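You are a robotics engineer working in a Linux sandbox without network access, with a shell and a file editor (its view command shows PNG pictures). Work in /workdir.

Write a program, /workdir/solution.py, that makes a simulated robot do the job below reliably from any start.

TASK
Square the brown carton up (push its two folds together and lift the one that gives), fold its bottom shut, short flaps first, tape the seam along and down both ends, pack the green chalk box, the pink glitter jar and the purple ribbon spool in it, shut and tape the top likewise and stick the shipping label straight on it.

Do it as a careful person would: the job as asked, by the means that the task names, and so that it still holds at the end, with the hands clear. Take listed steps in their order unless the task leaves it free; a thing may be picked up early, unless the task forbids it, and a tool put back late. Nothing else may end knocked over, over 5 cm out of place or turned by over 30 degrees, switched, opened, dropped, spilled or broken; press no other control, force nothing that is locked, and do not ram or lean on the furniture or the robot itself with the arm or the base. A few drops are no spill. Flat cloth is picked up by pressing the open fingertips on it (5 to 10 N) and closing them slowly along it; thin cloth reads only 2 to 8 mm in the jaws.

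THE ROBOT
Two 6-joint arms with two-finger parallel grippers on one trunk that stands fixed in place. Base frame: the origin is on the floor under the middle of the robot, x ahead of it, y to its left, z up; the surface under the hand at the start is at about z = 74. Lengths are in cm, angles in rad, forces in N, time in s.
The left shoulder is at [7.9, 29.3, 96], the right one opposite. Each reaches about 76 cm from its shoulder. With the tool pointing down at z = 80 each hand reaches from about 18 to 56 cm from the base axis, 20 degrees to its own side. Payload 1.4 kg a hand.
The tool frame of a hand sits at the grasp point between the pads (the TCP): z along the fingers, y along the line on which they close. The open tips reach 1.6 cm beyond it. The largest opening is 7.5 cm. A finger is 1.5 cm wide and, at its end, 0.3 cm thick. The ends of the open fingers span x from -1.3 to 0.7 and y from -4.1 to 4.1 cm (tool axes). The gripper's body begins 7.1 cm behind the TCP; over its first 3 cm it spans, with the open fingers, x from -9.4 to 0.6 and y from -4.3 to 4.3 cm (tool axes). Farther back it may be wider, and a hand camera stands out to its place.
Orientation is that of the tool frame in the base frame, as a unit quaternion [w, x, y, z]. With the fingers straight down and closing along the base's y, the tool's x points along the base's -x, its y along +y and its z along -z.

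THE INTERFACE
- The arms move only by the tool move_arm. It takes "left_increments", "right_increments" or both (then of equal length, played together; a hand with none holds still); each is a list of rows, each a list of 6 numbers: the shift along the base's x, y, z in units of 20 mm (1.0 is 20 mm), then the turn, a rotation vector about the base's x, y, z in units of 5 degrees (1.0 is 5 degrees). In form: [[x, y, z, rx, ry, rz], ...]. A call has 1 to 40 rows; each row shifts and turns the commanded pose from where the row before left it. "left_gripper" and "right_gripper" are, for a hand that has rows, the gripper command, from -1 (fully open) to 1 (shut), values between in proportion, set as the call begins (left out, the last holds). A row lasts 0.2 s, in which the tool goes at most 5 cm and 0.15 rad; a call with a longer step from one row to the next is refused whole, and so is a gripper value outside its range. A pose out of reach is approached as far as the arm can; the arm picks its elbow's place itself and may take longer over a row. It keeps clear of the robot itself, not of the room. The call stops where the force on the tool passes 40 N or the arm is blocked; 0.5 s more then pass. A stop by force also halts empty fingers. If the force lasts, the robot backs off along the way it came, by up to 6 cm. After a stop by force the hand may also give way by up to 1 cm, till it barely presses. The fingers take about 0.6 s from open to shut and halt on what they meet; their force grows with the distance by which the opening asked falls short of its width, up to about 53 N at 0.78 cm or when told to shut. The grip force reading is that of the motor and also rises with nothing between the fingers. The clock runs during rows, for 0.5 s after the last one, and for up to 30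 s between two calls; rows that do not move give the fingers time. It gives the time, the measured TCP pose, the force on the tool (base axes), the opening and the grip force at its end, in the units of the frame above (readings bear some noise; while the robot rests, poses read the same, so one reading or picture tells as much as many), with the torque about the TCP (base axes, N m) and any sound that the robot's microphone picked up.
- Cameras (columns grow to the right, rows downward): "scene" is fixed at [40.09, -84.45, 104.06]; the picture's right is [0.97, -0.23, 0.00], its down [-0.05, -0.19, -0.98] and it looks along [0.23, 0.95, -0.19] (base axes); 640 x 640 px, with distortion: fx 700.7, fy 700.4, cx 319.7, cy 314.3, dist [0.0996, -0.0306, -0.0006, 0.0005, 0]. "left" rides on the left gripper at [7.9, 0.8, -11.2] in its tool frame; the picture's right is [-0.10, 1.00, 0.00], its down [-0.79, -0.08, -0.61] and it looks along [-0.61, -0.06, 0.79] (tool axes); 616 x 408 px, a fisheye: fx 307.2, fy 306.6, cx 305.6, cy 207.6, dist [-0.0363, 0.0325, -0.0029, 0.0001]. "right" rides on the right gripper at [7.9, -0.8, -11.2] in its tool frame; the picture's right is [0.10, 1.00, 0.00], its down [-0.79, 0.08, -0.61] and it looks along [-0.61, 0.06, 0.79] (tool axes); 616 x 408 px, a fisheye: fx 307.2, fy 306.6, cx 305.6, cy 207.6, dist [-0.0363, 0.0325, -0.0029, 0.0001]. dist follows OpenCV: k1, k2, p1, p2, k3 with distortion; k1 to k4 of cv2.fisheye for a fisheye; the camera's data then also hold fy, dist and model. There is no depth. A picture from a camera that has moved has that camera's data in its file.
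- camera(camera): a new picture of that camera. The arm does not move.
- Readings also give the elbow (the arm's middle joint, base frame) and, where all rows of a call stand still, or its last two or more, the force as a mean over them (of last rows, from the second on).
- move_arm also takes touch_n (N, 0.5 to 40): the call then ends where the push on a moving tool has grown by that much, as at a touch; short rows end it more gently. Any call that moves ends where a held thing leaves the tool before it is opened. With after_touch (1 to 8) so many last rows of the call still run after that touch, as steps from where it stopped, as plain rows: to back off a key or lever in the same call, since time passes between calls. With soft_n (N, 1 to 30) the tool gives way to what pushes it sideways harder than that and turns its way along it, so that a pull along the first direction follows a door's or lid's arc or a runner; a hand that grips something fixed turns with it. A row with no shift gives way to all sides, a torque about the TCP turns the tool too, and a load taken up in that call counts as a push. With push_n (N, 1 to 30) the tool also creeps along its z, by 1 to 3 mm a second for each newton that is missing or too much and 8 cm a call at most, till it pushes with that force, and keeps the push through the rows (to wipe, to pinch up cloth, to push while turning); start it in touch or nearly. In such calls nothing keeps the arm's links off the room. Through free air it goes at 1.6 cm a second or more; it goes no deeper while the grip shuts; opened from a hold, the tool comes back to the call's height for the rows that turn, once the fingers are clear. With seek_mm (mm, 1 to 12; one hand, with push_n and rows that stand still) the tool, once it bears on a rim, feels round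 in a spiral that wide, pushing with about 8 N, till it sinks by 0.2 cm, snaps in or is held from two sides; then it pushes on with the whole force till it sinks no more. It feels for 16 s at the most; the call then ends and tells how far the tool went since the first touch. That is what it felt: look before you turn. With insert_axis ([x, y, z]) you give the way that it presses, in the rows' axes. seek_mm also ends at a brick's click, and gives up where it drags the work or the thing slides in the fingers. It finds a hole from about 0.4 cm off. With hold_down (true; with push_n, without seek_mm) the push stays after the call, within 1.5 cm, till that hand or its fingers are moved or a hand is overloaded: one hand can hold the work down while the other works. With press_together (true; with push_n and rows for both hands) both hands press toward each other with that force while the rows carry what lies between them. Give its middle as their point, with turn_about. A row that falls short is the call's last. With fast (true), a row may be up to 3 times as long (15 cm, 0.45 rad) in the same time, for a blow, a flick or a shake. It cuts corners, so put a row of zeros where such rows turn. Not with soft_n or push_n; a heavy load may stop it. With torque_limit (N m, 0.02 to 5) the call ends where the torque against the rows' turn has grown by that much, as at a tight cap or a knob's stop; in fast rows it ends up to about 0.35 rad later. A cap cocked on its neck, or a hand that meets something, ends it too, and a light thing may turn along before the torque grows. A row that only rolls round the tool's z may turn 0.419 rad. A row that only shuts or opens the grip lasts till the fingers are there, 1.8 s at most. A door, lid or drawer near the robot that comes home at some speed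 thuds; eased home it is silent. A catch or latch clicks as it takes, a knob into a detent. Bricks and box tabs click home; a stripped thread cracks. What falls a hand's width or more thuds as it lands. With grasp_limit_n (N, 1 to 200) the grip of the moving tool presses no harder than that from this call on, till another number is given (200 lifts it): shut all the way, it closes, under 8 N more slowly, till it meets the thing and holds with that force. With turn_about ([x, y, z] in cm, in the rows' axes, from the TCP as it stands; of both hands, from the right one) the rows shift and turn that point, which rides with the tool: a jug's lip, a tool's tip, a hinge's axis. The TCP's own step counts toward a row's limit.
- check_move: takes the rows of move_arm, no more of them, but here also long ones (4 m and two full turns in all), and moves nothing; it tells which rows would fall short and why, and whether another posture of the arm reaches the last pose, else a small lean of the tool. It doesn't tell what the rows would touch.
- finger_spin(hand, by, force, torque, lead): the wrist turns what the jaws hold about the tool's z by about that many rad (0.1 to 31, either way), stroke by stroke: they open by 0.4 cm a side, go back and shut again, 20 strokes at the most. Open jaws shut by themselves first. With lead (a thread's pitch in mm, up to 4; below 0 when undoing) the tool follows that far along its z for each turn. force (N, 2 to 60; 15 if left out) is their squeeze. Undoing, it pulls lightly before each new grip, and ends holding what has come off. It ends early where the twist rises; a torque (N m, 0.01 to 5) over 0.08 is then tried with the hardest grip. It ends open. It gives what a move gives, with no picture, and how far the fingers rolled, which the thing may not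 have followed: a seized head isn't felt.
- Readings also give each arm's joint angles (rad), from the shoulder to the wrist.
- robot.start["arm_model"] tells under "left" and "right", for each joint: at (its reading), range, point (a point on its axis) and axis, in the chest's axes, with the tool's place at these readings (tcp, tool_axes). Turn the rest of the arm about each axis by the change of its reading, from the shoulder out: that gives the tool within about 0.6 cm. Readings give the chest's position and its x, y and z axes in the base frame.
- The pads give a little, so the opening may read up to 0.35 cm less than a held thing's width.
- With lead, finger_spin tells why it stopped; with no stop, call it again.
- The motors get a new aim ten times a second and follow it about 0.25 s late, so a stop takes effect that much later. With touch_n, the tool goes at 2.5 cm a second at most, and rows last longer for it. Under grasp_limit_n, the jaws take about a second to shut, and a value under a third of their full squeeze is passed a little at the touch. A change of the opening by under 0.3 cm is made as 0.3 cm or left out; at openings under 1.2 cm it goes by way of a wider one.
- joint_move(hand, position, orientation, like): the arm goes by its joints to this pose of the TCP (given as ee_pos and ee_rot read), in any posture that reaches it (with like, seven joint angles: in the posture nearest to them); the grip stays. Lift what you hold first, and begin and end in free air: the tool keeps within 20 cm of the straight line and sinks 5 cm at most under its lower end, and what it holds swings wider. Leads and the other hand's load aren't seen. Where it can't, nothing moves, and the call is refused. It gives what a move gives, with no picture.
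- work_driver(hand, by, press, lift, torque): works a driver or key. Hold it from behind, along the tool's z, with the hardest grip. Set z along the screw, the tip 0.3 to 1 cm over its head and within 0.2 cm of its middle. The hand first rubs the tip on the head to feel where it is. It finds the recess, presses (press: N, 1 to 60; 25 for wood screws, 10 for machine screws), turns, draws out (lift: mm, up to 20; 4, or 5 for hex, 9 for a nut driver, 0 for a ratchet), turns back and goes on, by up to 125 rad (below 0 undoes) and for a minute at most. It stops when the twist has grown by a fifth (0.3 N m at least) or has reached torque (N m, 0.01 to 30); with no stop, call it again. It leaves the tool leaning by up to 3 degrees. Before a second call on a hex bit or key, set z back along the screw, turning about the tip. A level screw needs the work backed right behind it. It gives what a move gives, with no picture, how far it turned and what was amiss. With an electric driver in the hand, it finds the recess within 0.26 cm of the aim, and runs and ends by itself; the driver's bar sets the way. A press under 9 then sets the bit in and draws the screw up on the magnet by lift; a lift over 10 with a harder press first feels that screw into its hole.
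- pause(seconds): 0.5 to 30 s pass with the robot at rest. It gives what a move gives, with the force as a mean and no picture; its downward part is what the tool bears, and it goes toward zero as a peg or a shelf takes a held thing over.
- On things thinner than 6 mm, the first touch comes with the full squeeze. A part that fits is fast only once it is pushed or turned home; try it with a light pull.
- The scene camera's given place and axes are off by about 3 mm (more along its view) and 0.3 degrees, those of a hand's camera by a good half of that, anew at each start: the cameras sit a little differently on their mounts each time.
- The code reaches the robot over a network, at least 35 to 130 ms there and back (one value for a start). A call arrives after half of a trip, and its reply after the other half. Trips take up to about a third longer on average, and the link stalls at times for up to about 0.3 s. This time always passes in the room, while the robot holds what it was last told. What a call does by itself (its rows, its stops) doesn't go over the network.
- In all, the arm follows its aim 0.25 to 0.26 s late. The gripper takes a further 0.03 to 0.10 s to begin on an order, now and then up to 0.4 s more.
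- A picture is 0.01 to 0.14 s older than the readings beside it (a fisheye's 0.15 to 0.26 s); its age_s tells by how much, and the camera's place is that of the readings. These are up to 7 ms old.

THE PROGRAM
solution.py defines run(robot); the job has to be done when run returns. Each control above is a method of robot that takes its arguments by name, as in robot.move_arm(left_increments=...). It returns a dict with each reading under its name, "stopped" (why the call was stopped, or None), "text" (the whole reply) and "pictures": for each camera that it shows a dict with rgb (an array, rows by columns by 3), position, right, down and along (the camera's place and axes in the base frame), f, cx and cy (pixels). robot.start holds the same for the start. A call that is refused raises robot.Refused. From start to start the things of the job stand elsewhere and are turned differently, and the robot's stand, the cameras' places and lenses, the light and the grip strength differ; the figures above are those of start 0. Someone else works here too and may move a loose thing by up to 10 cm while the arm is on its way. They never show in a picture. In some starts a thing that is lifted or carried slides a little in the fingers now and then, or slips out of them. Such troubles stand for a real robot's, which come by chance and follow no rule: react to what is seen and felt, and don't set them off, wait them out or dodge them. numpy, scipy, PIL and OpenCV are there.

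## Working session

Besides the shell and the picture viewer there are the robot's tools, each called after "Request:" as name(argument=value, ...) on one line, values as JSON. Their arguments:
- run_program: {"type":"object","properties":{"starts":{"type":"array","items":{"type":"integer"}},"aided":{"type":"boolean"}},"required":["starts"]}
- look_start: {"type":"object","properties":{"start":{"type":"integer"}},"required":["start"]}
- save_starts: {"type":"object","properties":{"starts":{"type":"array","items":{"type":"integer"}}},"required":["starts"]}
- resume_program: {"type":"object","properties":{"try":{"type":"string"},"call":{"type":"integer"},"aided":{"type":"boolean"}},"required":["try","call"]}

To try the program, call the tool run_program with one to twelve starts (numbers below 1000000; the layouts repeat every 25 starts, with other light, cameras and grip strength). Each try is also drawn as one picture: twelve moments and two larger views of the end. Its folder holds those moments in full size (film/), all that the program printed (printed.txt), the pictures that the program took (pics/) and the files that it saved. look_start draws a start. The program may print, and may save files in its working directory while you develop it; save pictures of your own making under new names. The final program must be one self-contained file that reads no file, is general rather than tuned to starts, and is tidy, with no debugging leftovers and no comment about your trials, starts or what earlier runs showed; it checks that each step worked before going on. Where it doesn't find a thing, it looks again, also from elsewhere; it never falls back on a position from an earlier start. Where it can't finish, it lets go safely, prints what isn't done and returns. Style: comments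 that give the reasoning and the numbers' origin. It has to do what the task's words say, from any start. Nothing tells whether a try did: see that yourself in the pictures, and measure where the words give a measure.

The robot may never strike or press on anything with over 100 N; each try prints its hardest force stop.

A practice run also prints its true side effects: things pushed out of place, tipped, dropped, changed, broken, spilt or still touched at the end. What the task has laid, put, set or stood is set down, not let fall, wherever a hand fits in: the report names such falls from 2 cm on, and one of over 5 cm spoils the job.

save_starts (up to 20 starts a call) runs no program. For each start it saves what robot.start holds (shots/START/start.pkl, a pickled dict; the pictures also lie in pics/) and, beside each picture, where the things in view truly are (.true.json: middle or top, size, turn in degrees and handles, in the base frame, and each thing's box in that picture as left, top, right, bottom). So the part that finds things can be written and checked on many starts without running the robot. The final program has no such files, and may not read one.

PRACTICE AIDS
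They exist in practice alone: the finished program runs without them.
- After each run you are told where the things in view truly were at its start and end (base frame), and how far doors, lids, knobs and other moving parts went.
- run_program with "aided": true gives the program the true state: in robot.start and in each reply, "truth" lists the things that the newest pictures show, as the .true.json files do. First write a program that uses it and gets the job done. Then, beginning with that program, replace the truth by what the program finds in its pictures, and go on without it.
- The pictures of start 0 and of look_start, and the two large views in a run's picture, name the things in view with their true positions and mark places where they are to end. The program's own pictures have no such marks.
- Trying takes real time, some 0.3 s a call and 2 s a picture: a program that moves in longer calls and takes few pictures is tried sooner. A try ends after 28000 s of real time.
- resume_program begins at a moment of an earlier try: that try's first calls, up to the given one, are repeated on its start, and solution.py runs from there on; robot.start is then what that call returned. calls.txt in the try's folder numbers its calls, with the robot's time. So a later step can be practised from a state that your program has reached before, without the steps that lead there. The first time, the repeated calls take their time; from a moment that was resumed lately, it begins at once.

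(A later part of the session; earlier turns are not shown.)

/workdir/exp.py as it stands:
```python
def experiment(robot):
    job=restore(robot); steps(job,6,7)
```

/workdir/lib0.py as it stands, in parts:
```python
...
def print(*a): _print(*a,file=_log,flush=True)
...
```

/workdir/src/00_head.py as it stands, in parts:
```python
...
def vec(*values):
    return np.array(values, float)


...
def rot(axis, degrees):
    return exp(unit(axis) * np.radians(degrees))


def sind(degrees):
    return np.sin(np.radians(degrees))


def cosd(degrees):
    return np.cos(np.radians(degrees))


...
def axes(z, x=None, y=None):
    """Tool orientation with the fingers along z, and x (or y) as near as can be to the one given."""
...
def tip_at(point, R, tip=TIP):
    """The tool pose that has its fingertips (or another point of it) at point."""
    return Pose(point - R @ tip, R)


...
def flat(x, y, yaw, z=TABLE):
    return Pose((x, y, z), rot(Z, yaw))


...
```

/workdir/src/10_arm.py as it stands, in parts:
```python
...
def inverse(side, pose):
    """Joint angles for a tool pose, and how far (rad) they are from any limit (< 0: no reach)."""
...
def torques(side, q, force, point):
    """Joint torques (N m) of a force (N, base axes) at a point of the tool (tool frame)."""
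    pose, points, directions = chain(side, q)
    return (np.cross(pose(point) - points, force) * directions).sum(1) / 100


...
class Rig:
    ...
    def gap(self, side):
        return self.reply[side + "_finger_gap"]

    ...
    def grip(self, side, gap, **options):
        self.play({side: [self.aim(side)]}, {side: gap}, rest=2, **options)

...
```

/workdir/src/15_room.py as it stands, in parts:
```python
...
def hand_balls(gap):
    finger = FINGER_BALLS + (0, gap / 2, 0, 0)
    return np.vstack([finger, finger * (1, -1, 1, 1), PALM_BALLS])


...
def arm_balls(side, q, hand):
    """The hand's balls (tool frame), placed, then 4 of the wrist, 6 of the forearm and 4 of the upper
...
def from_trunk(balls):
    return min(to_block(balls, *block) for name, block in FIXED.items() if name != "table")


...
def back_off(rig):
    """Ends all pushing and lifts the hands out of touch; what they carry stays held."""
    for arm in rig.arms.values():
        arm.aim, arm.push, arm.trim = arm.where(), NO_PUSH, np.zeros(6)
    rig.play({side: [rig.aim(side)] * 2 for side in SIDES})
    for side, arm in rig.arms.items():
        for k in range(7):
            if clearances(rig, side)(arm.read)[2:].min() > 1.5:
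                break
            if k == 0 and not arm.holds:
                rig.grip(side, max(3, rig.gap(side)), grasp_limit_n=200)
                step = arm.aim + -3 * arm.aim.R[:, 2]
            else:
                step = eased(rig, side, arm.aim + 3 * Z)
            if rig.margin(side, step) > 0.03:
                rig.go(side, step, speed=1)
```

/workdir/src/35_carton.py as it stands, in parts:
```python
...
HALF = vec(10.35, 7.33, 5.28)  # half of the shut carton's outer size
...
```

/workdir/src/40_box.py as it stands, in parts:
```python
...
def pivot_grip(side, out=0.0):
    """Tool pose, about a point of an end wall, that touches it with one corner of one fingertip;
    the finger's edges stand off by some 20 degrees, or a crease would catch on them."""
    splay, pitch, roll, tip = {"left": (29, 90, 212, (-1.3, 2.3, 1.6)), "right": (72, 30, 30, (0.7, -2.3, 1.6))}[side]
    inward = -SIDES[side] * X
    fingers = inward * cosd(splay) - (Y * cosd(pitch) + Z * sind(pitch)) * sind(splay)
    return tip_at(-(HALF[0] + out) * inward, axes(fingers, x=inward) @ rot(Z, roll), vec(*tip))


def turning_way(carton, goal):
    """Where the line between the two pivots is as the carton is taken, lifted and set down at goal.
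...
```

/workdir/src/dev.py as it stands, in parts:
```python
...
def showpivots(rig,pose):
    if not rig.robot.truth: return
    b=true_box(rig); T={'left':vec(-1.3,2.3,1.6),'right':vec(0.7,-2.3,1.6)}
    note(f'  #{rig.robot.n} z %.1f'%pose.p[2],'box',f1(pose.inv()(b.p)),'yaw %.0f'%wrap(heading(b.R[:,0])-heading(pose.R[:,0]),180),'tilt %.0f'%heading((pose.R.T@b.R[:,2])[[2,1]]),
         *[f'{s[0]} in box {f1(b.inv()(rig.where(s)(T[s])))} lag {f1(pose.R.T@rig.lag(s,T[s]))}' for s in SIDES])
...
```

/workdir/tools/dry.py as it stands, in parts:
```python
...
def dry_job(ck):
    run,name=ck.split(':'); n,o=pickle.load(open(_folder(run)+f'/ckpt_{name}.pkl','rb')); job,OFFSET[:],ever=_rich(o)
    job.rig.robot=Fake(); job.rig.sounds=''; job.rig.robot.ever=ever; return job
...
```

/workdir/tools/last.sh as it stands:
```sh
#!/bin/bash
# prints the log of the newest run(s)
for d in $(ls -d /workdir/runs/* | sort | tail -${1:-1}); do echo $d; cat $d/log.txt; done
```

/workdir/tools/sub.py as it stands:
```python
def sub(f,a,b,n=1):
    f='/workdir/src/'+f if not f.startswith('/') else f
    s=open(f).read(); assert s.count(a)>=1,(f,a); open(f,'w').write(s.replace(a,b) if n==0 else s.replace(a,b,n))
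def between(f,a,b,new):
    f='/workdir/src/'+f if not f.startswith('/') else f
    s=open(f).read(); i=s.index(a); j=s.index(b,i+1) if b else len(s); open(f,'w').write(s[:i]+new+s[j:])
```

Request:
resume_program(try="082_start16", call=303, aided=true)

```text
start 16: the program ran to its end; ended at 685 s after 30 calls; force stops 0; side effects: none; picture: runs/087_start16/film.png
truly, at the start (base frame, cm): brown carton middle [49.1, -18.8, 74.2], turned -25.0 degrees; green chalk box middle [47.6, 6.9, 75.2], turned 154.0 degrees; brown carton inside top [47.2, -22.9, 81.3], turned -25.0 degrees; pink glitter jar middle [42.6, 19.6, 75.8], turned 144.0 degrees; purple ribbon spool middle [60.7, -4.2, 75.4], turned 5.0 degrees; shipping label middle [57.7, 25.9, 81.5], turned -99.0 degrees; brown carton left bottom flap middle [42.9, -25.0, 74.8], turned to 0.0 degrees (shut 90.0, open 0.0); brown carton left wall middle [46.4, -17.5, 74.8], turned to 2.0 degrees (shut 90.0, open 0.0); brown carton front bottom flap middle [45.5, -26.6, 74.2], turned to 0.0 degrees (shut 90.0, open 0.0); brown carton left top flap middle [49.9, -10.1, 74.8], turned to 0.0 degrees (shut 90.0, open 0.0); brown carton front top flap middle [52.8, -11.0, 74.2], turned to 0.0 degrees (shut 90.0, open 0.0); brown carton back bottom flap middle [58.1, -32.6, 75.1], turned to 0.0 degrees (shut 90.0, open 0.0); brown carton back wall middle [61.8, -24.8, 75.1], turned to 178.0 degrees (shut 90.0, open 0.0); label feeder middle [60.9, 25.3, 77.7], turned -99.0 degrees; brown carton back top flap middle [65.5, -16.9, 75.1], turned to 0.0 degrees (shut 90.0, open 0.0)
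truly, at the end (base frame, cm): brown carton middle [52.8, -9.5, 79.2], turned -47.0 degrees; green chalk box middle [39.4, 31.1, 75.2], turned 80.0 degrees; pink glitter jar middle [42.6, 19.6, 75.8], turned 144.0 degrees; purple ribbon spool middle [49.7, 37.4, 75.4], turned -130.0 degrees; shipping label middle [57.7, 25.9, 81.5], turned -99.0 degrees; brown carton left top flap middle [40.8, -7.2, 87.5], turned to 0.2 degrees (shut 90.0, open 0.0); brown carton back top flap middle [42.8, -19.7, 87.9], turned to 1.0 degrees (shut 90.0, open 0.0); brown carton left wall middle [40.8, -7.2, 79.2], turned to 87.3 degrees (shut 90.0, open 0.0); brown carton right top flap middle [54.8, -22.0, 87.5], turned to -0.0 degrees (shut 90.0, open 0.0); brown carton front top flap middle [52.8, -9.5, 87.9], turned to 0.7 degrees (shut 90.0, open 0.0); brown carton back wall middle [42.8, -19.8, 79.2], turned to 92.7 degrees (shut 90.0, open 0.0); brown carton left bottom flap middle [43.4, -9.7, 74.6], turned to 89.9 degrees (shut 90.0, open 0.0); brown carton right wall middle [54.8, -22.0, 79.2], turned to 87.3 degrees (shut 90.0, open 0.0); brown carton back bottom flap middle [45.4, -17.3, 74.2], turned to 90.1 degrees (shut 90.0, open 0.0); brown carton front bottom flap middle [50.2, -11.9, 74.2], turned to 90.2 degrees (shut 90.0, open 0.0); blue tape gun middle [47.5, -59.4, 76.9], turned 35.0 degrees
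truly, parts that move: brown carton left bottom flap turns from 90 (shut) to 0 (open) degrees: 0 at the start, 0 to 90.1 on the way, 89.9 at the end; brown carton left wall turns from 90 (shut) to 0 (open) degrees: 2 at the start, 2 to 87.3 on the way, 87.3 at the end; brown carton front bottom flap turns from 90 (shut) to 0 (open) degrees: 0 at the start, 0 to 90.3 on the way, 90.2 at the end; brown carton left top flap turns from 90 (shut) to 0 (open) degrees: 0 at the start, 0 to 0.2 on the way, 0.2 at the end; brown carton front top flap turns from 90 (shut) to 0 (open) degrees: 0 at the start, 0 to 0.7 on the way, 0.7 at the end; brown carton back bottom flap turns from 90 (shut) to 0 (open) degrees: 0 at the start, 0 to 90.3 on the way, 90.1 at the end; brown carton back wall turns from 90 (shut) to 0 (open) degrees: 178 at the start, 92.7 to 178 on the way, 92.7 at the end; brown carton back top flap turns from 90 (shut) to 0 (open) degrees: 0 at the start, 0 to 1.4 on the way, 1 at the end
The carton is packed, taped and labelled.
```

```bash
cd /workdir && tools/last.sh | cut -c1-150; cat src/28_look.py src/70_pack.py
```

```text
/workdir/runs/087_start16
  confirm [ 0.2 -0.7  0.4] 0.97 0.96
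  #307 z 85.6 box 0.3 -4.7 0.5 yaw 1 tilt -180 l in box 10.1 -4.2 0.9 lag 0.3 -0.3 -0.4 r in box -10.6 -4.5 0.8 lag -0.2 -0.3 -0.3
  ERR 308 left [-0.006, -0.007, -0.04, -0.128] carry
  #308 z 85.6 box 0.3 -4.6 0.7 yaw 1 tilt 180 l in box 10.2 -4.0 1.0 lag 0.4 -0.5 -0.5 r in box -10.6 -4.6 0.9 lag -0.3 -0.2 -0.1
  #309 z 91.8 box -0.2 -1.7 -5.1 yaw 0 tilt 101 l in box 10.1 -5.3 -0.1 lag 0.4 -0.7 -1.1 r in box -10.6 -4.2 0.4 lag -0.2 -0.5 0.1
  ERR 310 left [-0.002, -0.025, -0.014, -0.139] carry
  #310 z 91.8 box -0.2 -1.3 -4.8 yaw -0 tilt 97 l in box 10.3 -5.2 0.1 lag 0.6 -0.6 -1.0 r in box -10.5 -4.1 0.3 lag -0.1 -0.4 0.5
  ERR 311 left [-0.002, 0.003, -0.012, -0.14] carry
  #311 z 85.5 box 0.0 -0.9 -3.9 yaw 0 tilt 90 l in box 10.2 -3.7 0.5 lag 0.3 -0.4 -0.5 r in box -10.5 -4.3 0.3 lag -0.3 -0.6 0.6
  #312 z 85.5 box 0.2 -0.9 -4.2 yaw -0 tilt 90 l in box 10.2 -3.6 0.7 lag 0.4 -0.3 -0.6 r in box -10.5 -4.2 0.4 lag -0.3 -0.4 0.0
  #318 SEE 48.9 -12.3 136.9 L sh -4 (0 0 5 0) q 0.94 | err 0.4 -0.1 0.0 -0 wall 87.3 B 90,-,90,90 T 0,0,1,1
  confirm [ 0.2 -0.7 -2.9] 0.96 0.95
  #322 z 81.3 box 0.4 -3.5 0.0 yaw -0 tilt 90 l in box 9.9 0.4 3.4 lag 0.3 -0.2 -0.4 r in box -10.7 0.4 3.3 lag -0.2 -0.2 -0.3
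  #323 z 81.3 box 0.4 -3.5 0.1 yaw -0 tilt 90 l in box 10.0 0.5 3.2 lag 0.4 -0.4 -0.4 r in box -10.7 0.4 3.3 lag -0.2 -0.2 -0.2
  #324 z 86.6 box 0.1 0.1 -4.2 yaw -3 tilt -16 l in box 10.0 1.0 4.6 lag 0.6 -0.6 -1.1 r in box -10.6 -0.3 3.1 lag 0.0 -0.5 0.3
  ERR 325 left [-0.003, -0.032, -0.015, -0.128] carry
  #325 z 86.6 box -0.1 0.2 -4.3 yaw -3 tilt -15 l in box 9.9 1.2 4.8 lag 0.4 -0.4 -0.9 r in box -10.7 -0.3 3.1 lag -0.3 -0.4 0.2
  ERR 326 left [-0.001, 0.009, -0.018, -0.137] carry
  #326 z 82.4 box 0.2 -1.0 -2.9 yaw -3 tilt 0 l in box 10.0 1.1 2.9 lag 0.3 -0.5 -0.2 r in box -10.7 -0.1 3.1 lag -0.3 -0.6 0.5
  #327 z 82.4 box 0.4 -1.0 -3.2 yaw -4 tilt -0 l in box 9.9 1.1 2.6 lag 0.3 -0.5 -0.5 r in box -10.7 -0.1 3.2 lag -0.2 -0.4 -0.0
  #333 SEE 47.0 -13.6 133.3 S sh -5 (0 0 0 0) q 0.95 | err 0.2 0.0 -0.1 0 wall 87.3 B 90,-,90,90 T 0,0,1,1
CKPT 7 333 684.5
===== 7 pack it


# ---------------------------------------------------------------- looking for things

PARK = {side: Pose((27, 52 * g, 99), rot(Y, -20) @ DOWN) for side, g in SIDES.items()}
GAZE = unit((-0.34, 0, 0.94))  # a line of sight (tool axes) that passes clear over the fingers


def vantages(rig, side, target, distances, tilts, through=()):
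    """Joint angles, line of sight and tool pose of the ways in which a hand's camera can look at
    target from those distances and angles to the vertical, unhindered but by the blocks in through."""
    blocks = [block for name, block in rig.room.items() if name not in through]
    clear, found = clearances(rig, side), []
    for distance, tilt, bearing in product(distances, tilts, range(0, 360, 30)):
        ray = rot(Z, bearing) @ vec(sind(tilt), 0, -cosd(tilt))
        sight = np.array([(*target - back * ray, 1.0) for back in np.arange(3, distance, 1.5)])
        if all(to_block(sight, *block) > 0 for block in blocks):
            for roll in range(0, 360, 30):
                pose = tip_at(target - distance * ray, rot(ray, roll) @ axes(ray, x=X) @ axes(GAZE, x=X).T, CAMERA)
                q, margin = inverse(side, pose)
                if margin > 0.17 and clear(q).min() > 2:
                    found.append((q, ray, pose))
    return found


def look_from(rig, side, pose):
    travel(rig, side, pose, rest=2)
    return rig.look(side)


def outlooks(rig, side, target, distances=(24, 32, 42), tilts=(10, 30, 50), through=()):
    """Pictures of target, one after the other, each from the handiest place not yet tried."""
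    options = vantages(rig, side, target, distances, tilts, through)
    while options:
        _, ray, pose = min(options, key=lambda option: np.abs(option[0] - rig.arms[side].read).sum())
        options = [option for option in options if option[1] @ ray < cosd(25)]
        yield look_from(rig, side, pose)


def block_at(name, pose):
    return pose @ BLOCKS[name][0], BLOCKS[name][1]


def put(rig, name, pose):
    if name not in SHAPES:
        pose = Pose(pose.p)  # round things have no heading
    rig.things[name], rig.room[name] = pose, block_at(name, pose)


def recognise(rig, views, name, area=EVERYWHERE):
    """Notes a thing's place if the views show it. A true fit agrees in 60 to 80 % of the pixels
    or of the rim (print and glare take the rest), a chance one in under 35 %."""
    pose, quality = search(views, name, area, [block for other, block in rig.room.items() if other != name])
    note("  sees", name, pose and numbers_of(pose), quality, len(views))  # DEV
    if quality > 0.4:
        if name in ("flat carton", "chalk box") and name in rig.things and pose.R[:, 0] @ rig.things[name].R[:, 0] < 0:
            pose = pose @ Pose(R=rot(Z, 180))  # their outlines look the same from both ends
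        put(rig, name, pose)
    return quality > 0.4


def find(rig, name, side):
    """Looks for a thing round its last place, then all over the table."""
    if name in rig.things:
        middle, views = rig.things[name](CLUES[name][1] if name in CLUES else 2 * Z), []
        for view in islice(outlooks(rig, side, middle, through=[name]), 4):
            views.append(view)
            if len(views) > 1 and recognise(rig, views, name, (middle[:2] - 16, middle[:2] + 16)):
                return rig.things[name]
    views = []
    for side, g in SIDES.items():
        park(rig, OTHER[side])
        for x, y in product((40, 60), (5, 30, 55)):
            views += islice(outlooks(rig, side, vec(x, g * y - 15, TABLE + 3), through=["unseen"]), 1)
    if not recognise(rig, views, name):
        raise Trouble(f"the {name} is not to be found")
    return rig.things[name]


def park(rig, side):
    if not alike(rig.aim(side), PARK[side], 3, 10):
        travel(rig, side, PARK[side])


def close_in(rig, side, name, choose, gap, hover=6.0):
    """Takes the open hand over a thing and looks once more, as someone may have moved it
    meanwhile. choose(thing's pose) gives the grip in its frame. Returns its pose and the grip."""
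    for _ in range(4):
        before = rig.things[name]
        grip = choose(before)
        travel(rig, side, eased(rig, side, before @ grip + hover * Z), gap=gap, rest=2)
        view = rig.look(side)
        if name in SHAPES:
            now, quality = refine([view], name, [before])
        else:
            now, quality = search([view], name, (before.p[:2] - 5, before.p[:2] + 5))
        note("  hover", name, now and numbers_of(before.inv() @ now), quality)  # DEV
        if quality > 0.35 and alike(now, before, 1.5, 8):
            put(rig, name, now)
            return now, grip
        if alike(find(rig, name, side), before, 0.7, 4):
            travel(rig, side, eased(rig, side, before @ grip + hover * Z), gap=gap)
            return rig.things[name], grip
    raise Trouble(f"the {name} does not stay in its place")


# ---------------------------------------------------------------- the things to pack
# Frame of each: origin under its middle, x along its length.

PACKING_LEANS, MOVING_LEANS = (-10, -20), (-20, -30, -10, 5, 20, 35, 48)


def packed(x, y, z, bearing, sideways, endways):
    return Pose((x, y, z), exp(np.radians([sideways, endways, 0])) @ rot(Z, bearing) @ DOWN)


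# Where the tool lets each go, in the carton's frame. The hand with its camera is longer than the
# carton, so it leans away from the camera, which then clears the flaps.
# They stand in a row with the tall jar in the middle, where the short flaps do not reach down.
PACKED = {"chalk box": packed(-7.2, 0, 5.3, 0, -4, 11), "glitter jar": packed(2.0, -1.0, 5.7, 180, -7, -11),
          "ribbon spool": packed(7.2, 0.8, 5.7, 185, 4, -6)}


def item_grip(name, bearing, lean):
    """Tool pose, in a thing's frame, whose fingertips reach 1.5 cm down its sides. The chalk box
    is taken near one end, so that the rest of it lies under the palm."""
    along = 2.0 * cosd(bearing) * (name == "chalk box")
    return Pose((along, 0, ITEMS[name][2] - 1.5), aslant(bearing, lean)) @ Pose((0.3, 0, -1.6 + abs(lean) / 90))


def grip_ease(rig, side, name, tool):
    if rig.margin(side, tool) < 0.02:
        return -1.0
    return min(1.5, ease(rig, side, [tool, eased(rig, side, tool + 6 * Z)], ignore=(name, "table", "other arm")))


def handiest(rig, side, name, pose, leans):
    """The ease of the best grip on a thing at pose, and that grip; of equals, the earlier lean."""
    best = (-9, None)
    for lean in leans:
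        grips = [item_grip(name, bearing, lean) for bearing in range(0, 360, 180 if name == "chalk box" else 15)]
        option = max(((grip_ease(rig, side, name, pose @ grip), grip) for grip in grips), key=lambda option: option[0])
        if option[0] > best[0] + 0.1:
            best = option
        if best[0] > 1.0:
            break
    return best


def holding(rig, side, name):
    return -0.7 < rig.gap(side) - ITEMS[name][1] < 0.4


def take_item(rig, side, name, leans):
    def choose(pose):
        score, grip = handiest(rig, side, name, pose, leans)
        if score < 0:
            raise Trouble(f"the {name} is out of reach")
        return grip

    park(rig, OTHER[side])
    item, grip = close_in(rig, side, name, choose, 7.5)
    rig.go(side, item @ grip + 2.5 * Z)
    rig.settle(side)
    rig.go(side, item @ grip, speed=0.6)
    rig.grip(side, 0, grasp_limit_n=20)  # thirty times their weight, and short of denting them
    st(rig, name, side); showitem(rig, name, side)  # DEV
    if not holding(rig, side, name):
        raise Trouble(f"missed the {name}")
    del rig.room[name]
    arm = rig.arms[side]
    arm.holds = name, grip
    arm.held = placed(grip.inv(), np.array([(x * (ITEMS[name][0] - 4.6), 0, 1.5, 3.0) for x in (-0.5, 0.5)]))
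    rise(rig, side, 6)
    return grip


def let_go(rig, side, height):
    arm = rig.arms[side]
    name = arm.holds[0]
    if not holding(rig, side, name):
        raise Trouble(f"lost the {name}")
    rig.grip(side, ITEMS[name][1] + 0.9, grasp_limit_n=200)
    arm.holds, arm.held = None, np.zeros((0, 4))
    rise(rig, side, height, speed=1.2)


def set_down(rig, side, place):
    name, grip = rig.arms[side].holds
    travel(rig, side, eased(rig, side, place @ grip + 5 * Z))
    rig.go(side, place @ grip + 2 * Z)
    rig.settle(side)
    rig.go(side, place @ grip + -0.2 * Z, speed=0.5)
    let_go(rig, side, 6)
    put(rig, name, place)


def packing_way(rig, name, place):
    """Straight down, but a centimetre farther from the end wall till the thing is inside."""
    inward = -np.sign(PACKED[name].p[0]) * (name != "glitter jar") * X
    return [eased(rig, "left", place @ (PACKED[name] + (h * Z + (h > 3) * inward))) for h in (18, 14, 11, 8, 5, 2.5, 0)]


def pack_item(rig, name, carton):
    take_item(rig, "left", name, PACKING_LEANS)
    way = packing_way(rig, name, carton.place)
    travel(rig, "left", way[0])
    confirm(rig, carton)
    rig.go("left", way[1])
    rig.settle("left")
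    rig.go("left", *way[2:], speed=0.8)
    st(rig, 'in', 'left'); showbox(rig); showitem(rig, name)  # DEV
    let_go(rig, "left", 16)
    showitem(rig, name)  # DEV
    del rig.things[name]
```

```bash
cd /workdir && cat > /tmp/t1.py <<'E'
exec(open('/workdir/tools/dry.py').read())
job=dry_job('082_start16:6'); rig=job.rig; c=job.carton
def pg(splay,pitch,roll,out=0,tip=(-1.3,2.3,1.6)):
    inward=-X; fingers = inward * cosd(splay) - (Y * cosd(pitch) + Z * sind(pitch)) * sind(splay)
    return tip_at(-(HALF[0] + out) * inward, axes(fingers, x=inward) @ rot(Z, roll), vec(*tip))
for pitch,roll,ty in ((90,212,2.3),(130,212,2.3),(145,212,2.3),(130,148,-2.3),(145,148,-2.3),(50,212,2.3),(50,148,-2.3)):
    out=''
    for w in (job.works[0], flat(43,-8,137), flat(43,-18,134), flat(50,-19,140), flat(50,-7,140)):
        c.place=w; M=[];E=[];D=[]
        for c.lying in (False,True):
            c.sealed=c.lying
            for p in turning_way(c,w):
                for o in (0,3):
                    T=p@pg(29,pitch,roll,o,(-1.3,ty,1.6)); q,m=inverse('left',T); M.append(m)
                    E.append(torques('left',q,-6*p.R[:,0]+0.5*Z,vec(-1.3,ty,1.6))[3:5]/10); B=arm_balls('left',q,hand_balls(4))[:-4]; D.append((from_trunk(B),(B[:,2]-B[:,3])[30:].min()-74))
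        out+=f' | m{min(M):.2f} e{np.abs(E).max(0)[0]:.2f},{np.abs(E).max(0)[1]:.2f} d{np.min(D,0)}'
    print(pitch,roll,out)
E
python3 /tmp/t1.py
```

```text
90 212  | m0.64 e0.09,0.01 d[0.9 3.5] | m0.33 e0.09,0.01 d[-0.9  3.5] | m0.68 e0.09,0.01 d[-0.4  3.5] | m0.86 e0.09,0.01 d[2.8 3.5] | m0.49 e0.09,0.01 d[2.  3.5]
130 212  | m0.44 e0.09,0.02 d[2.8 1.8] | m0.24 e0.09,0.02 d[-0.   1.8] | m0.46 e0.09,0.03 d[1.3 1.8] | m0.60 e0.09,0.03 d[5.2 1.8] | m0.39 e0.09,0.02 d[4.2 1.8]
145 212  | m0.27 e0.08,0.04 d[3.1 1.6] | m0.04 e0.08,0.04 d[-0.5  1.6] | m0.27 e0.08,0.04 d[1.4 1.6] | m0.43 e0.08,0.04 d[5.6 1.6] | m0.22 e0.08,0.03 d[4.5 1.6]
130 148  | m0.28 e0.06,0.05 d[2.2 6.1] | m0.04 e0.06,0.05 d[-1.3  6.1] | m0.28 e0.06,0.05 d[-0.5  6.1] | m0.44 e0.06,0.05 d[4.9 6.1] | m0.26 e0.06,0.05 d[4.9 6.1]
145 148  | m0.09 e0.04,0.06 d[2.4 6.2] | m-0.17 e0.04,0.06 d[-1.1  6.2] | m0.08 e0.04,0.06 d[-0.3  6.2] | m0.26 e0.04,0.06 d[5.2 6.2] | m0.06 e0.04,0.06 d[5.2 6.2]
50 212  | m0.55 e0.06,0.04 d[-4.5  6.1] | m0.33 e0.06,0.04 d[-5.7  6.1] | m0.61 e0.06,0.04 d[-5.7  6.1] | m0.72 e0.06,0.04 d[-1.9  6.1] | m0.37 e0.06,0.04 d[-2.8  6.1]
50 148  | m0.60 e0.09,0.01 d[0.5 1.8] | m0.32 e0.09,0.01 d[-1.1  1.8] | m0.64 e0.09,0.01 d[-0.6  1.8] | m0.79 e0.09,0.01 d[2.6 1.8] | m0.47 e0.09,0.02 d[1.5 1.8]
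```

```bash
cd /workdir && cat > /tmp/ed.py <<'E'
exec(open('/workdir/tools/sub.py').read())
sub('40_box.py','(29, 90, 212, (-1.3, 2.3, 1.6))','(29, 120, 148, (-1.3, -2.3, 1.6))')
sub('dev.py',"T={'left':vec(-1.3,2.3,1.6)","T={'left':vec(-1.3,-2.3,1.6)")
sub('15_room.py','rig.grip(side, max(3, rig.gap(side)), grasp_limit_n=200)','rig.grip(side, rig.gap(side) + 3, grasp_limit_n=200)')
E
python3 /tmp/ed.py
cp tools/exp_all.py exp.py; ./build.py; cat tools/sum.sh
```

```text
#!/bin/bash
# sum.sh NNN [pattern]: troubles of each start of a run
for d in /workdir/runs/$1_*; do echo "## $(basename $d) last: $(grep '=====' $d/log.txt | tail -1)"; grep -E "TROUBLE|CRASH|!!|SOUND${2:+|$2}" $d/log.txt | cut -c1-${W:-210} | head -${N:-12}; done
```

Request:
run_program(starts=[100,101,102,104,105,106,107,109,110,111], aided=true)

```text
start 100: the program ran to its end; ended at 753 s after 336 calls; force stops 1, the hardest at 40 N; side effects: none; picture: runs/088_start100/film.png
truly, at the start (base frame, cm): green chalk box middle [38.4, 12.1, 75.2], turned -21.0 degrees; brown carton inside top [55.8, -5.4, 81.3], turned -179.0 degrees; pink glitter jar middle [42.3, 25.2, 75.8], turned -174.0 degrees; purple ribbon spool middle [49.7, 12.1, 75.4], turned 71.0 degrees; shipping label middle [58.8, 17.5, 81.5], turned -90.0 degrees; brown carton right top flap middle [39.1, -18.5, 74.4], turned to -0.0 degrees (shut 90.0, open 0.0); brown carton back top flap middle [42.1, -18.8, 75.1], turned to 0.0 degrees (shut 90.0, open 0.0); brown carton right wall middle [38.9, -10.3, 74.4], turned to 2.0 degrees (shut 90.0, open 0.0); brown carton back wall middle [41.9, -10.2, 75.1], turned to 178.0 degrees (shut 90.0, open 0.0); brown carton right bottom flap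 middle [38.7, -2.0, 74.4], turned to -0.0 degrees (shut 90.0, open 0.0); brown carton back bottom flap middle [41.7, -1.6, 75.1], turned to 0.0 degrees (shut 90.0, open 0.0); brown carton front top flap middle [56.1, -18.5, 74.2], turned to 0.0 degrees (shut 90.0, open 0.0); brown carton left top flap middle [59.1, -18.0, 74.8], turned to 0.0 degrees (shut 90.0, open 0.0); brown carton left wall middle [58.9, -9.8, 74.8], turned to 2.0 degrees (shut 90.0, open 0.0); brown carton left bottom flap middle [58.7, -1.5, 74.8], turned to 0.0 degrees (shut 90.0, open 0.0); label feeder middle [62.1, 17.5, 77.7], turned -90.0 degrees
truly, at the end (base frame, cm): brown carton middle [41.9, -18.6, 86.1], turned -41.0 degrees; green chalk box middle [38.4, 12.1, 75.2], turned -21.0 degrees; brown carton inside top [46.7, -13.3, 90.6], turned -41.0 degrees; pink glitter jar middle [42.3, 25.2, 75.8], turned -174.0 degrees; purple ribbon spool middle [49.7, 12.1, 75.4], turned 71.0 degrees; shipping label middle [58.8, 17.5, 81.5], turned -90.0 degrees; brown carton left wall middle [39.3, -6.7, 86.1], turned to 87.2 degrees (shut 90.0, open 0.0); brown carton left top flap middle [39.3, -6.7, 77.9], turned to 0.0 degrees (shut 90.0, open 0.0); brown carton left bottom flap middle [41.8, -9.2, 90.8], turned to 90.3 degrees (shut 90.0, open 0.0); brown carton front bottom flap middle [44.3, -16.0, 91.2], turned to 90.3 degrees (shut 90.0, open 0.0); brown carton front top flap middle [41.9, -18.6, 77.5], turned to 0.0 degrees (shut 90.0, open 0.0); brown carton back bottom flap middle [49.5, -11.0, 91.2], turned to 90.4 degrees (shut 90.0, open 0.0); brown carton back wall middle [51.9, -8.3, 86.1], turned to 92.8 degrees (shut 90.0, open 0.0); brown carton right bottom flap middle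 [52.0, -17.7, 90.7], turned to 92.0 degrees (shut 90.0, open 0.0); brown carton back top flap middle [51.8, -8.4, 77.5], turned to 2.0 degrees (shut 90.0, open 0.0); brown carton right wall middle [54.5, -20.2, 86.1], turned to 87.2 degrees (shut 90.0, open 0.0)
truly, parts that move: brown carton right top flap turns from 90 (shut) to 0 (open) degrees: -0 at the start, -0.1 to -0 on the way, -0.1 at the end; brown carton back top flap turns from 90 (shut) to 0 (open) degrees: 0 at the start, 0 to 2.9 on the way, 2 at the end; brown carton right wall turns from 90 (shut) to 0 (open) degrees: 2 at the start, 2 to 131.7 on the way, 87.2 at the end; brown carton back wall turns from 90 (shut) to 0 (open) degrees: 178 at the start, 48.3 to 178 on the way, 92.8 at the end; brown carton right bottom flap turns from 90 (shut) to 0 (open) degrees: -0 at the start, -0 to 153.1 on the way, 92 at the end; brown carton back bottom flap turns from 90 (shut) to 0 (open) degrees: 0 at the start, -14.3 to 90.4 on the way, 90.4 at the end; brown carton front top flap turns from 90 (shut) to 0 (open) degrees: 0 at the start, -0.6 to 3.2 on the way, 0 at the end; brown carton left top flap turns from 90 (shut) to 0 (open) degrees: 0 at the start, 0 to 0 on the way, 0 at the end
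Could not square the carton: stopped in row 2 (right hand): the force on the tool passed its limit at 40 N (the readings are from after the stop); the commanded pose is now the measured one
Could not turn it over: row 19 (row 19: the arm would meet the robot's body; short by 0.6 cm and 0.035 rad)
Could not turn it over: row 1 (row 1: the arm would meet the robot's body; short by 1.3 cm and 0.0 rad)
Could not turn it over: row 1 (row 1: the arm would meet the robot's body; short by 1.0 cm and 0.0 rad)
Could not turn it over: row 1 (row 1: the arm would meet the robot's body; short by 1.2 cm and 0.0 rad)
Could not turn it over: row 1 (row 1: the arm would meet the robot's body; short by 0.9 cm and 0.0 rad)
Not done: turn it over, pack it, fold its top, tape its top, stick the label on, put the gun back

start 101: the program ran to its end; ended at 574 s after 270 calls; force stops 1, the hardest at 49 N; side effects: none; picture: runs/088_start101/film.png
truly, at the start (base frame, cm): brown carton middle [47.9, -21.1, 74.2], turned 11.0 degrees; green chalk box middle [39.3, -4.0, 75.2], turned 11.0 degrees; brown carton inside top [48.8, -25.5, 81.3], turned 11.0 degrees; pink glitter jar middle [45.7, 5.6, 75.8], turned -141.0 degrees; purple ribbon spool middle [58.4, 2.0, 75.4], turned 102.0 degrees; shipping label middle [65.2, 20.3, 81.5], turned -55.0 degrees; brown carton left wall middle [45.0, -21.7, 74.8], turned to 2.0 degrees (shut 90.0, open 0.0); brown carton left bottom flap middle [46.5, -29.8, 74.8], turned to 0.0 degrees (shut 90.0, open 0.0); brown carton left top flap middle [43.4, -13.6, 74.8], turned to 0.0 degrees (shut 90.0, open 0.0); brown carton front bottom flap middle [49.6, -29.6, 74.2], turned to 0.0 degrees (shut 90.0, open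 0.0); brown carton front top flap middle [46.3, -12.6, 74.2], turned to 0.0 degrees (shut 90.0, open 0.0); brown carton back wall middle [61.7, -18.5, 75.1], turned to 178.0 degrees (shut 90.0, open 0.0); blue tape gun middle [57.7, -40.3, 76.9], turned 12.0 degrees; brown carton back bottom flap middle [63.3, -27.0, 75.1], turned to 0.0 degrees (shut 90.0, open 0.0); brown carton back top flap middle [60.1, -10.0, 75.1], turned to 0.0 degrees (shut 90.0, open 0.0); brown carton right top flap middle [63.1, -9.8, 74.4], turned to -0.0 degrees (shut 90.0, open 0.0)
truly, at the end (base frame, cm): brown carton middle [48.2, -24.0, 74.2], turned -96.0 degrees; green chalk box middle [46.4, 29.0, 75.2], turned 40.0 degrees; brown carton inside top [43.7, -23.5, 81.4], turned -96.0 degrees; pink glitter jar middle [38.0, 32.9, 75.8], turned -102.0 degrees; purple ribbon spool middle [38.3, 20.2, 75.4], turned 101.0 degrees; shipping label middle [65.2, 20.3, 81.5], turned -55.0 degrees; brown carton right bottom flap middle [38.1, -39.9, 74.4], turned to -0.1 degrees (shut 90.0, open 0.0); brown carton back bottom flap middle [38.1, -36.9, 75.0], turned to 0.5 degrees (shut 90.0, open 0.0); brown carton right wall middle [46.3, -40.9, 74.4], turned to 2.0 degrees (shut 90.0, open 0.0); blue tape gun middle [43.7, -70.4, 76.9], turned 11.0 degrees; brown carton back wall middle [46.6, -37.9, 75.1], turned to 178.0 degrees (shut 90.0, open 0.0); brown carton right top flap middle [54.5, -41.8, 74.4], turned to -0.1 degrees (shut 90.0, open 0.0); brown carton back top flap middle [55.2, -38.8, 75.0], turned to 0.5 degrees (shut 90.0, open 0.0); brown carton front bottom flap middle [39.6, -23.0, 74.2], turned to -0.0 degrees (shut 90.0, open 0.0); brown carton left bottom flap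 middle [40.3, -20.1, 74.8], turned to 0.4 degrees (shut 90.0, open 0.0); brown carton left wall middle [48.5, -21.0, 74.8], turned to 2.0 degrees (shut 90.0, open 0.0)
truly, parts that move: brown carton left wall turns from 90 (shut) to 0 (open) degrees: 2 at the start, 2 to 2 on the way, 2 at the end; brown carton left bottom flap turns from 90 (shut) to 0 (open) degrees: 0 at the start, 0 to 0.5 on the way, 0.4 at the end; brown carton left top flap turns from 90 (shut) to 0 (open) degrees: 0 at the start, 0 to 0.5 on the way, 0.4 at the end; brown carton front bottom flap turns from 90 (shut) to 0 (open) degrees: 0 at the start, 0 to 0 on the way, -0 at the end; brown carton front top flap turns from 90 (shut) to 0 (open) degrees: 0 at the start, -0.1 to 0 on the way, 0 at the end; brown carton back wall turns from 90 (shut) to 0 (open) degrees: 178 at the start, 178 to 178 on the way, 178 at the end; brown carton back bottom flap turns from 90 (shut) to 0 (open) degrees: 0 at the start, 0 to 0.6 on the way, 0.5 at the end; brown carton back top flap turns from 90 (shut) to 0 (open) degrees: 0 at the start, 0 to 0.6 on the way, 0.5 at the end
Could not square the carton: stopped in row 1 (right hand): the arm was blocked (hand on something outside); the commanded pose is now the measured one
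Could not square the carton: stopped in row 2 (right hand): the arm was blocked (hand on something outside); the commanded pose is now the measured one
Could not square the carton: a fingertip rides on the carton
Could not square the carton: stopped in row 5 (right hand): the force on the tool passed its limit at 49 N (the readings are from after the stop); the commanded pose is now the measured one
Not done: square the carton, stand it up, fold its bottom, tape its bottom, turn it over, pack it, fold its top, tape its top, stick the label on, put the gun back

start 102: the program ran to its end; ended at 198 s after 58 calls; force stops 0; side effects: none; picture: runs/088_start102/film.png
truly, at the start (base frame, cm): brown carton middle [49.3, -11.9, 74.2], turned -75.0 degrees; green chalk box middle [66.6, 2.2, 75.2], turned -16.0 degrees; brown carton inside top [45.0, -13.0, 81.3], turned -75.0 degrees; pink glitter jar middle [49.8, 10.0, 75.8], turned 68.0 degrees; purple ribbon spool middle [52.7, 22.7, 75.4], turned -170.0 degrees; shipping label middle [67.0, 14.9, 81.5], turned -87.0 degrees; brown carton left bottom flap middle [40.6, -11.1, 74.8], turned to 0.0 degrees (shut 90.0, open 0.0); brown carton front bottom flap middle [41.0, -14.1, 74.2], turned to 0.0 degrees (shut 90.0, open 0.0); brown carton left wall middle [48.5, -8.9, 74.8], turned to 2.0 degrees (shut 90.0, open 0.0); brown carton back bottom flap middle [44.7, -27.6, 75.1], turned to 0.0 degrees (shut 90.0, open 0.0); brown carton right bottom flap middle [45.9, -30.4, 74.4], turned to -0.0 degrees (shut 90.0, open 0.0); brown carton left top flap middle [56.5, -6.8, 74.8], turned to 0.0 degrees (shut 90.0, open 0.0); brown carton back wall middle [53.0, -25.3, 75.1], turned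 to 178.0 degrees (shut 90.0, open 0.0); brown carton front top flap middle [57.7, -9.6, 74.2], turned to 0.0 degrees (shut 90.0, open 0.0); brown carton right wall middle [53.8, -28.3, 74.4], turned to 2.0 degrees (shut 90.0, open 0.0); brown carton back top flap middle [61.4, -23.1, 75.1], turned to 0.0 degrees (shut 90.0, open 0.0)
truly, at the end (base frame, cm): brown carton middle [49.3, -11.9, 74.2], turned -75.0 degrees; green chalk box middle [66.6, 2.2, 75.2], turned -16.0 degrees; brown carton inside top [45.0, -13.0, 81.3], turned -75.0 degrees; pink glitter jar middle [43.5, 31.7, 75.8], turned 88.0 degrees; purple ribbon spool middle [52.7, 22.7, 75.4], turned -170.0 degrees; shipping label middle [67.0, 14.9, 81.5], turned -87.0 degrees; brown carton right bottom flap middle [45.9, -30.4, 74.4], turned to -0.0 degrees (shut 90.0, open 0.0); brown carton back bottom flap middle [44.7, -27.6, 75.1], turned to 0.0 degrees (shut 90.0, open 0.0); brown carton right wall middle [53.8, -28.3, 74.4], turned to 2.0 degrees (shut 90.0, open 0.0)
truly, parts that move: brown carton left bottom flap turns from 90 (shut) to 0 (open) degrees: 0 at the start, 0 to 0 on the way, 0 at the end; brown carton front bottom flap turns from 90 (shut) to 0 (open) degrees: 0 at the start, 0 to 0 on the way, 0 at the end; brown carton left wall turns from 90 (shut) to 0 (open) degrees: 2 at the start, 2 to 2 on the way, 2 at the end; brown carton back bottom flap turns from 90 (shut) to 0 (open) degrees: 0 at the start, 0 to 0 on the way, 0 at the end; brown carton right bottom flap turns from 90 (shut) to 0 (open) degrees: -0 at the start, -0 to -0 on the way, -0 at the end; brown carton left top flap turns from 90 (shut) to 0 (open) degrees: 0 at the start, 0 to 0 on the way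, 0 at the end; brown carton back wall turns from 90 (shut) to 0 (open) degrees: 178 at the start, 178 to 178 on the way, 178 at the end; brown carton front top flap turns from 90 (shut) to 0 (open) degrees: 0 at the start, 0 to 0 on the way, 0 at the end
Could not make room: the chalk box is out of reach
Could not make room: the chalk box is out of reach
Could not make room: the chalk box is out of reach
Could not make room: the chalk box is out of reach
Not done: make room, square the carton, stand it up, fold its bottom, tape its bottom, turn it over, pack it, fold its top, tape its top, stick the label on, put the gun back

start 104: the program ran to its end; ended at 1317 s after 641 calls; force stops 0; side effects: prize tape gun on the floor; picture: runs/088_start104/film.png
truly, at the start (base frame, cm): brown carton middle [44.4, -12.4, 74.2], turned -110.0 degrees; green chalk box middle [51.5, 4.0, 75.2], turned -89.0 degrees; brown carton inside top [40.2, -10.9, 81.3], turned -110.0 degrees; pink glitter jar middle [28.8, 22.2, 75.8], turned 65.0 degrees; purple ribbon spool middle [59.9, 6.8, 75.4], turned -165.0 degrees; shipping label middle [53.8, 17.5, 81.5], turned -90.0 degrees; brown carton front bottom flap middle [36.2, -9.5, 74.2], turned to 0.0 degrees (shut 90.0, open 0.0); brown carton left bottom flap middle [37.6, -6.8, 74.8], turned to 0.0 degrees (shut 90.0, open 0.0); brown carton back bottom flap middle [31.5, -22.7, 75.1], turned to 0.0 degrees (shut 90.0, open 0.0); brown carton left wall middle [45.4, -9.6, 74.8], turned to 2.0 degrees (shut 90.0, open 0.0); brown carton right bottom flap middle [30.9, -25.7, 74.4], turned to -0.0 degrees (shut 90.0, open 0.0); brown carton back wall middle [39.6, -25.6, 75.1], turned to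 178.0 degrees (shut 90.0, open 0.0); brown carton left top flap middle [53.1, -12.4, 74.8], turned to 0.0 degrees (shut 90.0, open 0.0); brown carton front top flap middle [52.5, -15.3, 74.2], turned to 0.0 degrees (shut 90.0, open 0.0); brown carton back top flap middle [47.8, -28.5, 75.1], turned to 0.0 degrees (shut 90.0, open 0.0); label feeder middle [57.1, 17.5, 77.7], turned -90.0 degrees
truly, at the end (base frame, cm): brown carton middle [53.2, -12.4, 79.2], turned -47.0 degrees; shipping label middle [53.8, 17.5, 81.5], turned -90.0 degrees; brown carton back wall middle [42.6, -22.1, 79.2], turned to 89.3 degrees (shut 90.0, open 0.0); brown carton back top flap middle [45.2, -19.6, 84.3], turned to 89.8 degrees (shut 90.0, open 0.0); brown carton right top flap middle [52.4, -22.1, 83.9], turned to 89.7 degrees (shut 90.0, open 0.0); brown carton right wall middle [54.8, -24.7, 79.2], turned to 90.7 degrees (shut 90.0, open 0.0)
truly, parts that move: brown carton front bottom flap turns from 90 (shut) to 0 (open) degrees: 0 at the start, -1.9 to 90.4 on the way, 90 at the end; brown carton left bottom flap turns from 90 (shut) to 0 (open) degrees: 0 at the start, 0 to 147.4 on the way, 89.7 at the end; brown carton back bottom flap turns from 90 (shut) to 0 (open) degrees: 0 at the start, -11.8 to 90.3 on the way, 90 at the end; brown carton left wall turns from 90 (shut) to 0 (open) degrees: 2 at the start, 2 to 133.3 on the way, 90.7 at the end; brown carton right bottom flap turns from 90 (shut) to 0 (open) degrees: -0 at the start, -0 to 144.4 on the way, 89.7 at the end; brown carton back wall turns from 90 (shut) to 0 (open) degrees: 178 at the start, 46.7 to 178 on the way, 89.3 at the end; brown carton left top flap turns from 90 (shut) to 0 (open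) degrees: 0 at the start, 0 to 130.3 on the way, 89.7 at the end; brown carton front top flap turns from 90 (shut) to 0 (open) degrees: 0 at the start, 0 to 89.7 on the way, 89.7 at the end
Could not pack it: missed the glitter jar
Could not tape its top: the roller is off its way
Could not tape its top: the tape does not stick
Could not tape its top: stopped in row 4 (right hand): the held thing left the tool; the commanded pose is now the measured one
Could not tape its top: stopped in row 2 (right hand): the arm was blocked (hand on something outside); the commanded pose is now the measured one
Not done: tape its top, stick the label on, put the gun back

start 105: the program ran to its end; ended at 494 s after 228 calls; force stops 0; side effects: none; picture: runs/088_start105/film.png
truly, at the start (base frame, cm): brown carton middle [47.5, -24.0, 74.2], turned -59.0 degrees; green chalk box middle [44.2, 6.1, 75.2], turned -108.0 degrees; brown carton inside top [43.7, -26.3, 81.3], turned -59.0 degrees; pink glitter jar middle [60.5, 11.6, 75.8], turned -144.0 degrees; purple ribbon spool middle [59.3, -3.6, 75.4], turned -135.0 degrees; shipping label middle [70.4, 0.3, 81.5], turned -68.0 degrees; brown carton left bottom flap middle [38.9, -25.7, 74.8], turned to 0.0 degrees (shut 90.0, open 0.0); brown carton front bottom flap middle [40.1, -28.4, 74.2], turned to 0.0 degrees (shut 90.0, open 0.0); brown carton left wall middle [46.0, -21.4, 74.8], turned to 2.0 degrees (shut 90.0, open 0.0); brown carton left top flap middle [53.0, -17.2, 74.8], turned to 0.0 degrees (shut 90.0, open 0.0); brown carton back bottom flap middle [47.3, -40.4, 75.1], turned to 0.0 degrees (shut 90.0, open 0.0); brown carton front top flap middle [54.9, -19.6, 74.2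], turned to 0.0 degrees (shut 90.0, open 0.0); brown carton back wall middle [54.7, -36.0, 75.1], turned to 178.0 degrees (shut 90.0, open 0.0); brown carton right bottom flap middle [49.2, -42.8, 74.4], turned to -0.0 degrees (shut 90.0, open 0.0); brown carton right wall middle [56.3, -38.6, 74.4], turned to 2.0 degrees (shut 90.0, open 0.0); brown carton back top flap middle [62.1, -31.6, 75.1], turned to 0.0 degrees (shut 90.0, open 0.0)
truly, at the end (base frame, cm): brown carton middle [47.3, -18.6, 86.1], turned -24.0 degrees; green chalk box middle [37.9, 22.3, 75.2], turned 179.0 degrees; pink glitter jar middle [45.1, 14.8, 75.8], turned -144.0 degrees; purple ribbon spool middle [50.5, 22.5, 75.4], turned -134.0 degrees; shipping label middle [70.4, 0.3, 81.5], turned -68.0 degrees; brown carton left bottom flap middle [41.0, -8.0, 94.4], turned to -1.5 degrees (shut 90.0, open 0.0); brown carton front bottom flap middle [47.3, -18.7, 94.8], turned to -1.2 degrees (shut 90.0, open 0.0); brown carton right bottom flap middle [58.1, -15.4, 93.9], turned to 31.5 degrees (shut 90.0, open 0.0); brown carton back wall middle [53.6, -5.7, 86.1], turned to 92.2 degrees (shut 90.0, open 0.0); brown carton back bottom flap middle [53.7, -5.4, 94.8], turned to -5.2 degrees (shut 90.0, open 0.0); brown carton left wall middle [41.1, -8.1, 86.1], turned to 87.8 degrees (shut 90.0, open 0.0); brown carton right wall middle [59.8, -16.2, 86.1], turned to 87.8 degrees (shut 90.0, open 0.0); brown carton front top flap middle [47.3, -18.6, 77.5], turned to 0.5 degrees (shut 90.0, open 0.0); brown carton left top flap middle [41.1, -8.1, 77.9], turned to -0.0 degrees (shut 90.0, open 0.0); brown carton back top flap middle [53.5, -5.7, 77.5], turned to 1.0 degrees (shut 90.0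, open 0.0); brown carton right top flap middle [59.8, -16.2, 77.9], turned to -0.0 degrees (shut 90.0, open 0.0)
truly, parts that move: brown carton left bottom flap turns from 90 (shut) to 0 (open) degrees: 0 at the start, -11.5 to 8.2 on the way, -1.5 at the end; brown carton front bottom flap turns from 90 (shut) to 0 (open) degrees: 0 at the start, -1.2 to 0.2 on the way, -1.2 at the end; brown carton left wall turns from 90 (shut) to 0 (open) degrees: 2 at the start, 2 to 131.9 on the way, 87.8 at the end; brown carton left top flap turns from 90 (shut) to 0 (open) degrees: 0 at the start, 0 to 0 on the way, -0 at the end; brown carton back bottom flap turns from 90 (shut) to 0 (open) degrees: 0 at the start, -17 to 0.2 on the way, -5.2 at the end; brown carton front top flap turns from 90 (shut) to 0 (open) degrees: 0 at the start, -0.3 to 3.5 on the way, 0.5 at the end; brown carton back wall turns from 90 (shut) to 0 (open) degrees: 178 at the start, 48.1 to 178 on the way, 92.2 at the end; brown carton right bottom flap turns from 90 (shut) to 0 (open) degrees: -0 at the start, -0.7 to 63.6 on the way, 31.5 at the end
Could not make room: stopped in row 2 (right hand): the arm was blocked (hand on something outside); the commanded pose is now the measured one
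Could not fold its bottom: row 4 (row 4: the arm would meet the other arm; short by 1.3 cm and 0.017 rad)
Could not fold its bottom: row 1 (row 1: the arm would meet the other arm; short by 1.0 cm and 0.017 rad)
Could not fold its bottom: row 1 (row 1: the arm would meet the other arm; short by 1.9 cm and 0.017 rad)
Could not fold its bottom: row 1 (row 1: the arm would meet the other arm; short by 1.7 cm and 0.017 rad)
Could not fold its bottom: row 1 (row 1: the arm would meet the other arm; short by 1.8 cm and 0.017 rad)
Not done: fold its bottom, tape its bottom, turn it over, pack it, fold its top, tape its top, stick the label on, put the gun back

start 106: the program ran to its end; ended at 1100 s after 542 calls; force stops 1, the hardest at 40 N; side effects: green chalk box was let fall 2 cm into its place; picture: runs/088_start106/film.png
truly, at the start (base frame, cm): brown carton middle [46.2, -15.0, 74.2], turned -60.0 degrees; green chalk box middle [31.3, 0.6, 75.2], turned -85.0 degrees; brown carton inside top [42.4, -17.3, 81.3], turned -60.0 degrees; pink glitter jar middle [44.8, 2.6, 75.8], turned -121.0 degrees; purple ribbon spool middle [38.6, 14.2, 75.4], turned -69.0 degrees; shipping label middle [48.5, 21.2, 81.5], turned -107.0 degrees; brown carton left bottom flap middle [37.6, -16.6, 74.8], turned to 0.0 degrees (shut 90.0, open 0.0); brown carton front bottom flap middle [38.8, -19.4, 74.2], turned to 0.0 degrees (shut 90.0, open 0.0); brown carton left wall middle [44.7, -12.4, 74.8], turned to 2.0 degrees (shut 90.0, open 0.0); brown carton back bottom flap middle [45.9, -31.4, 75.1], turned to 0.0 degrees (shut 90.0, open 0.0); brown carton right bottom flap middle [47.8, -33.8, 74.4], turned to -0.0 degrees (shut 90.0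, open 0.0); brown carton back wall middle [53.3, -27.1, 75.1], turned to 178.0 degrees (shut 90.0, open 0.0); brown carton left top flap middle [51.8, -8.2, 74.8], turned to 0.0 degrees (shut 90.0, open 0.0); brown carton right wall middle [54.9, -29.7, 74.4], turned to 2.0 degrees (shut 90.0, open 0.0); brown carton front top flap middle [53.7, -10.6, 74.2], turned to 0.0 degrees (shut 90.0, open 0.0); brown carton back top flap middle [60.8, -22.7, 75.1], turned to 0.0 degrees (shut 90.0, open 0.0)
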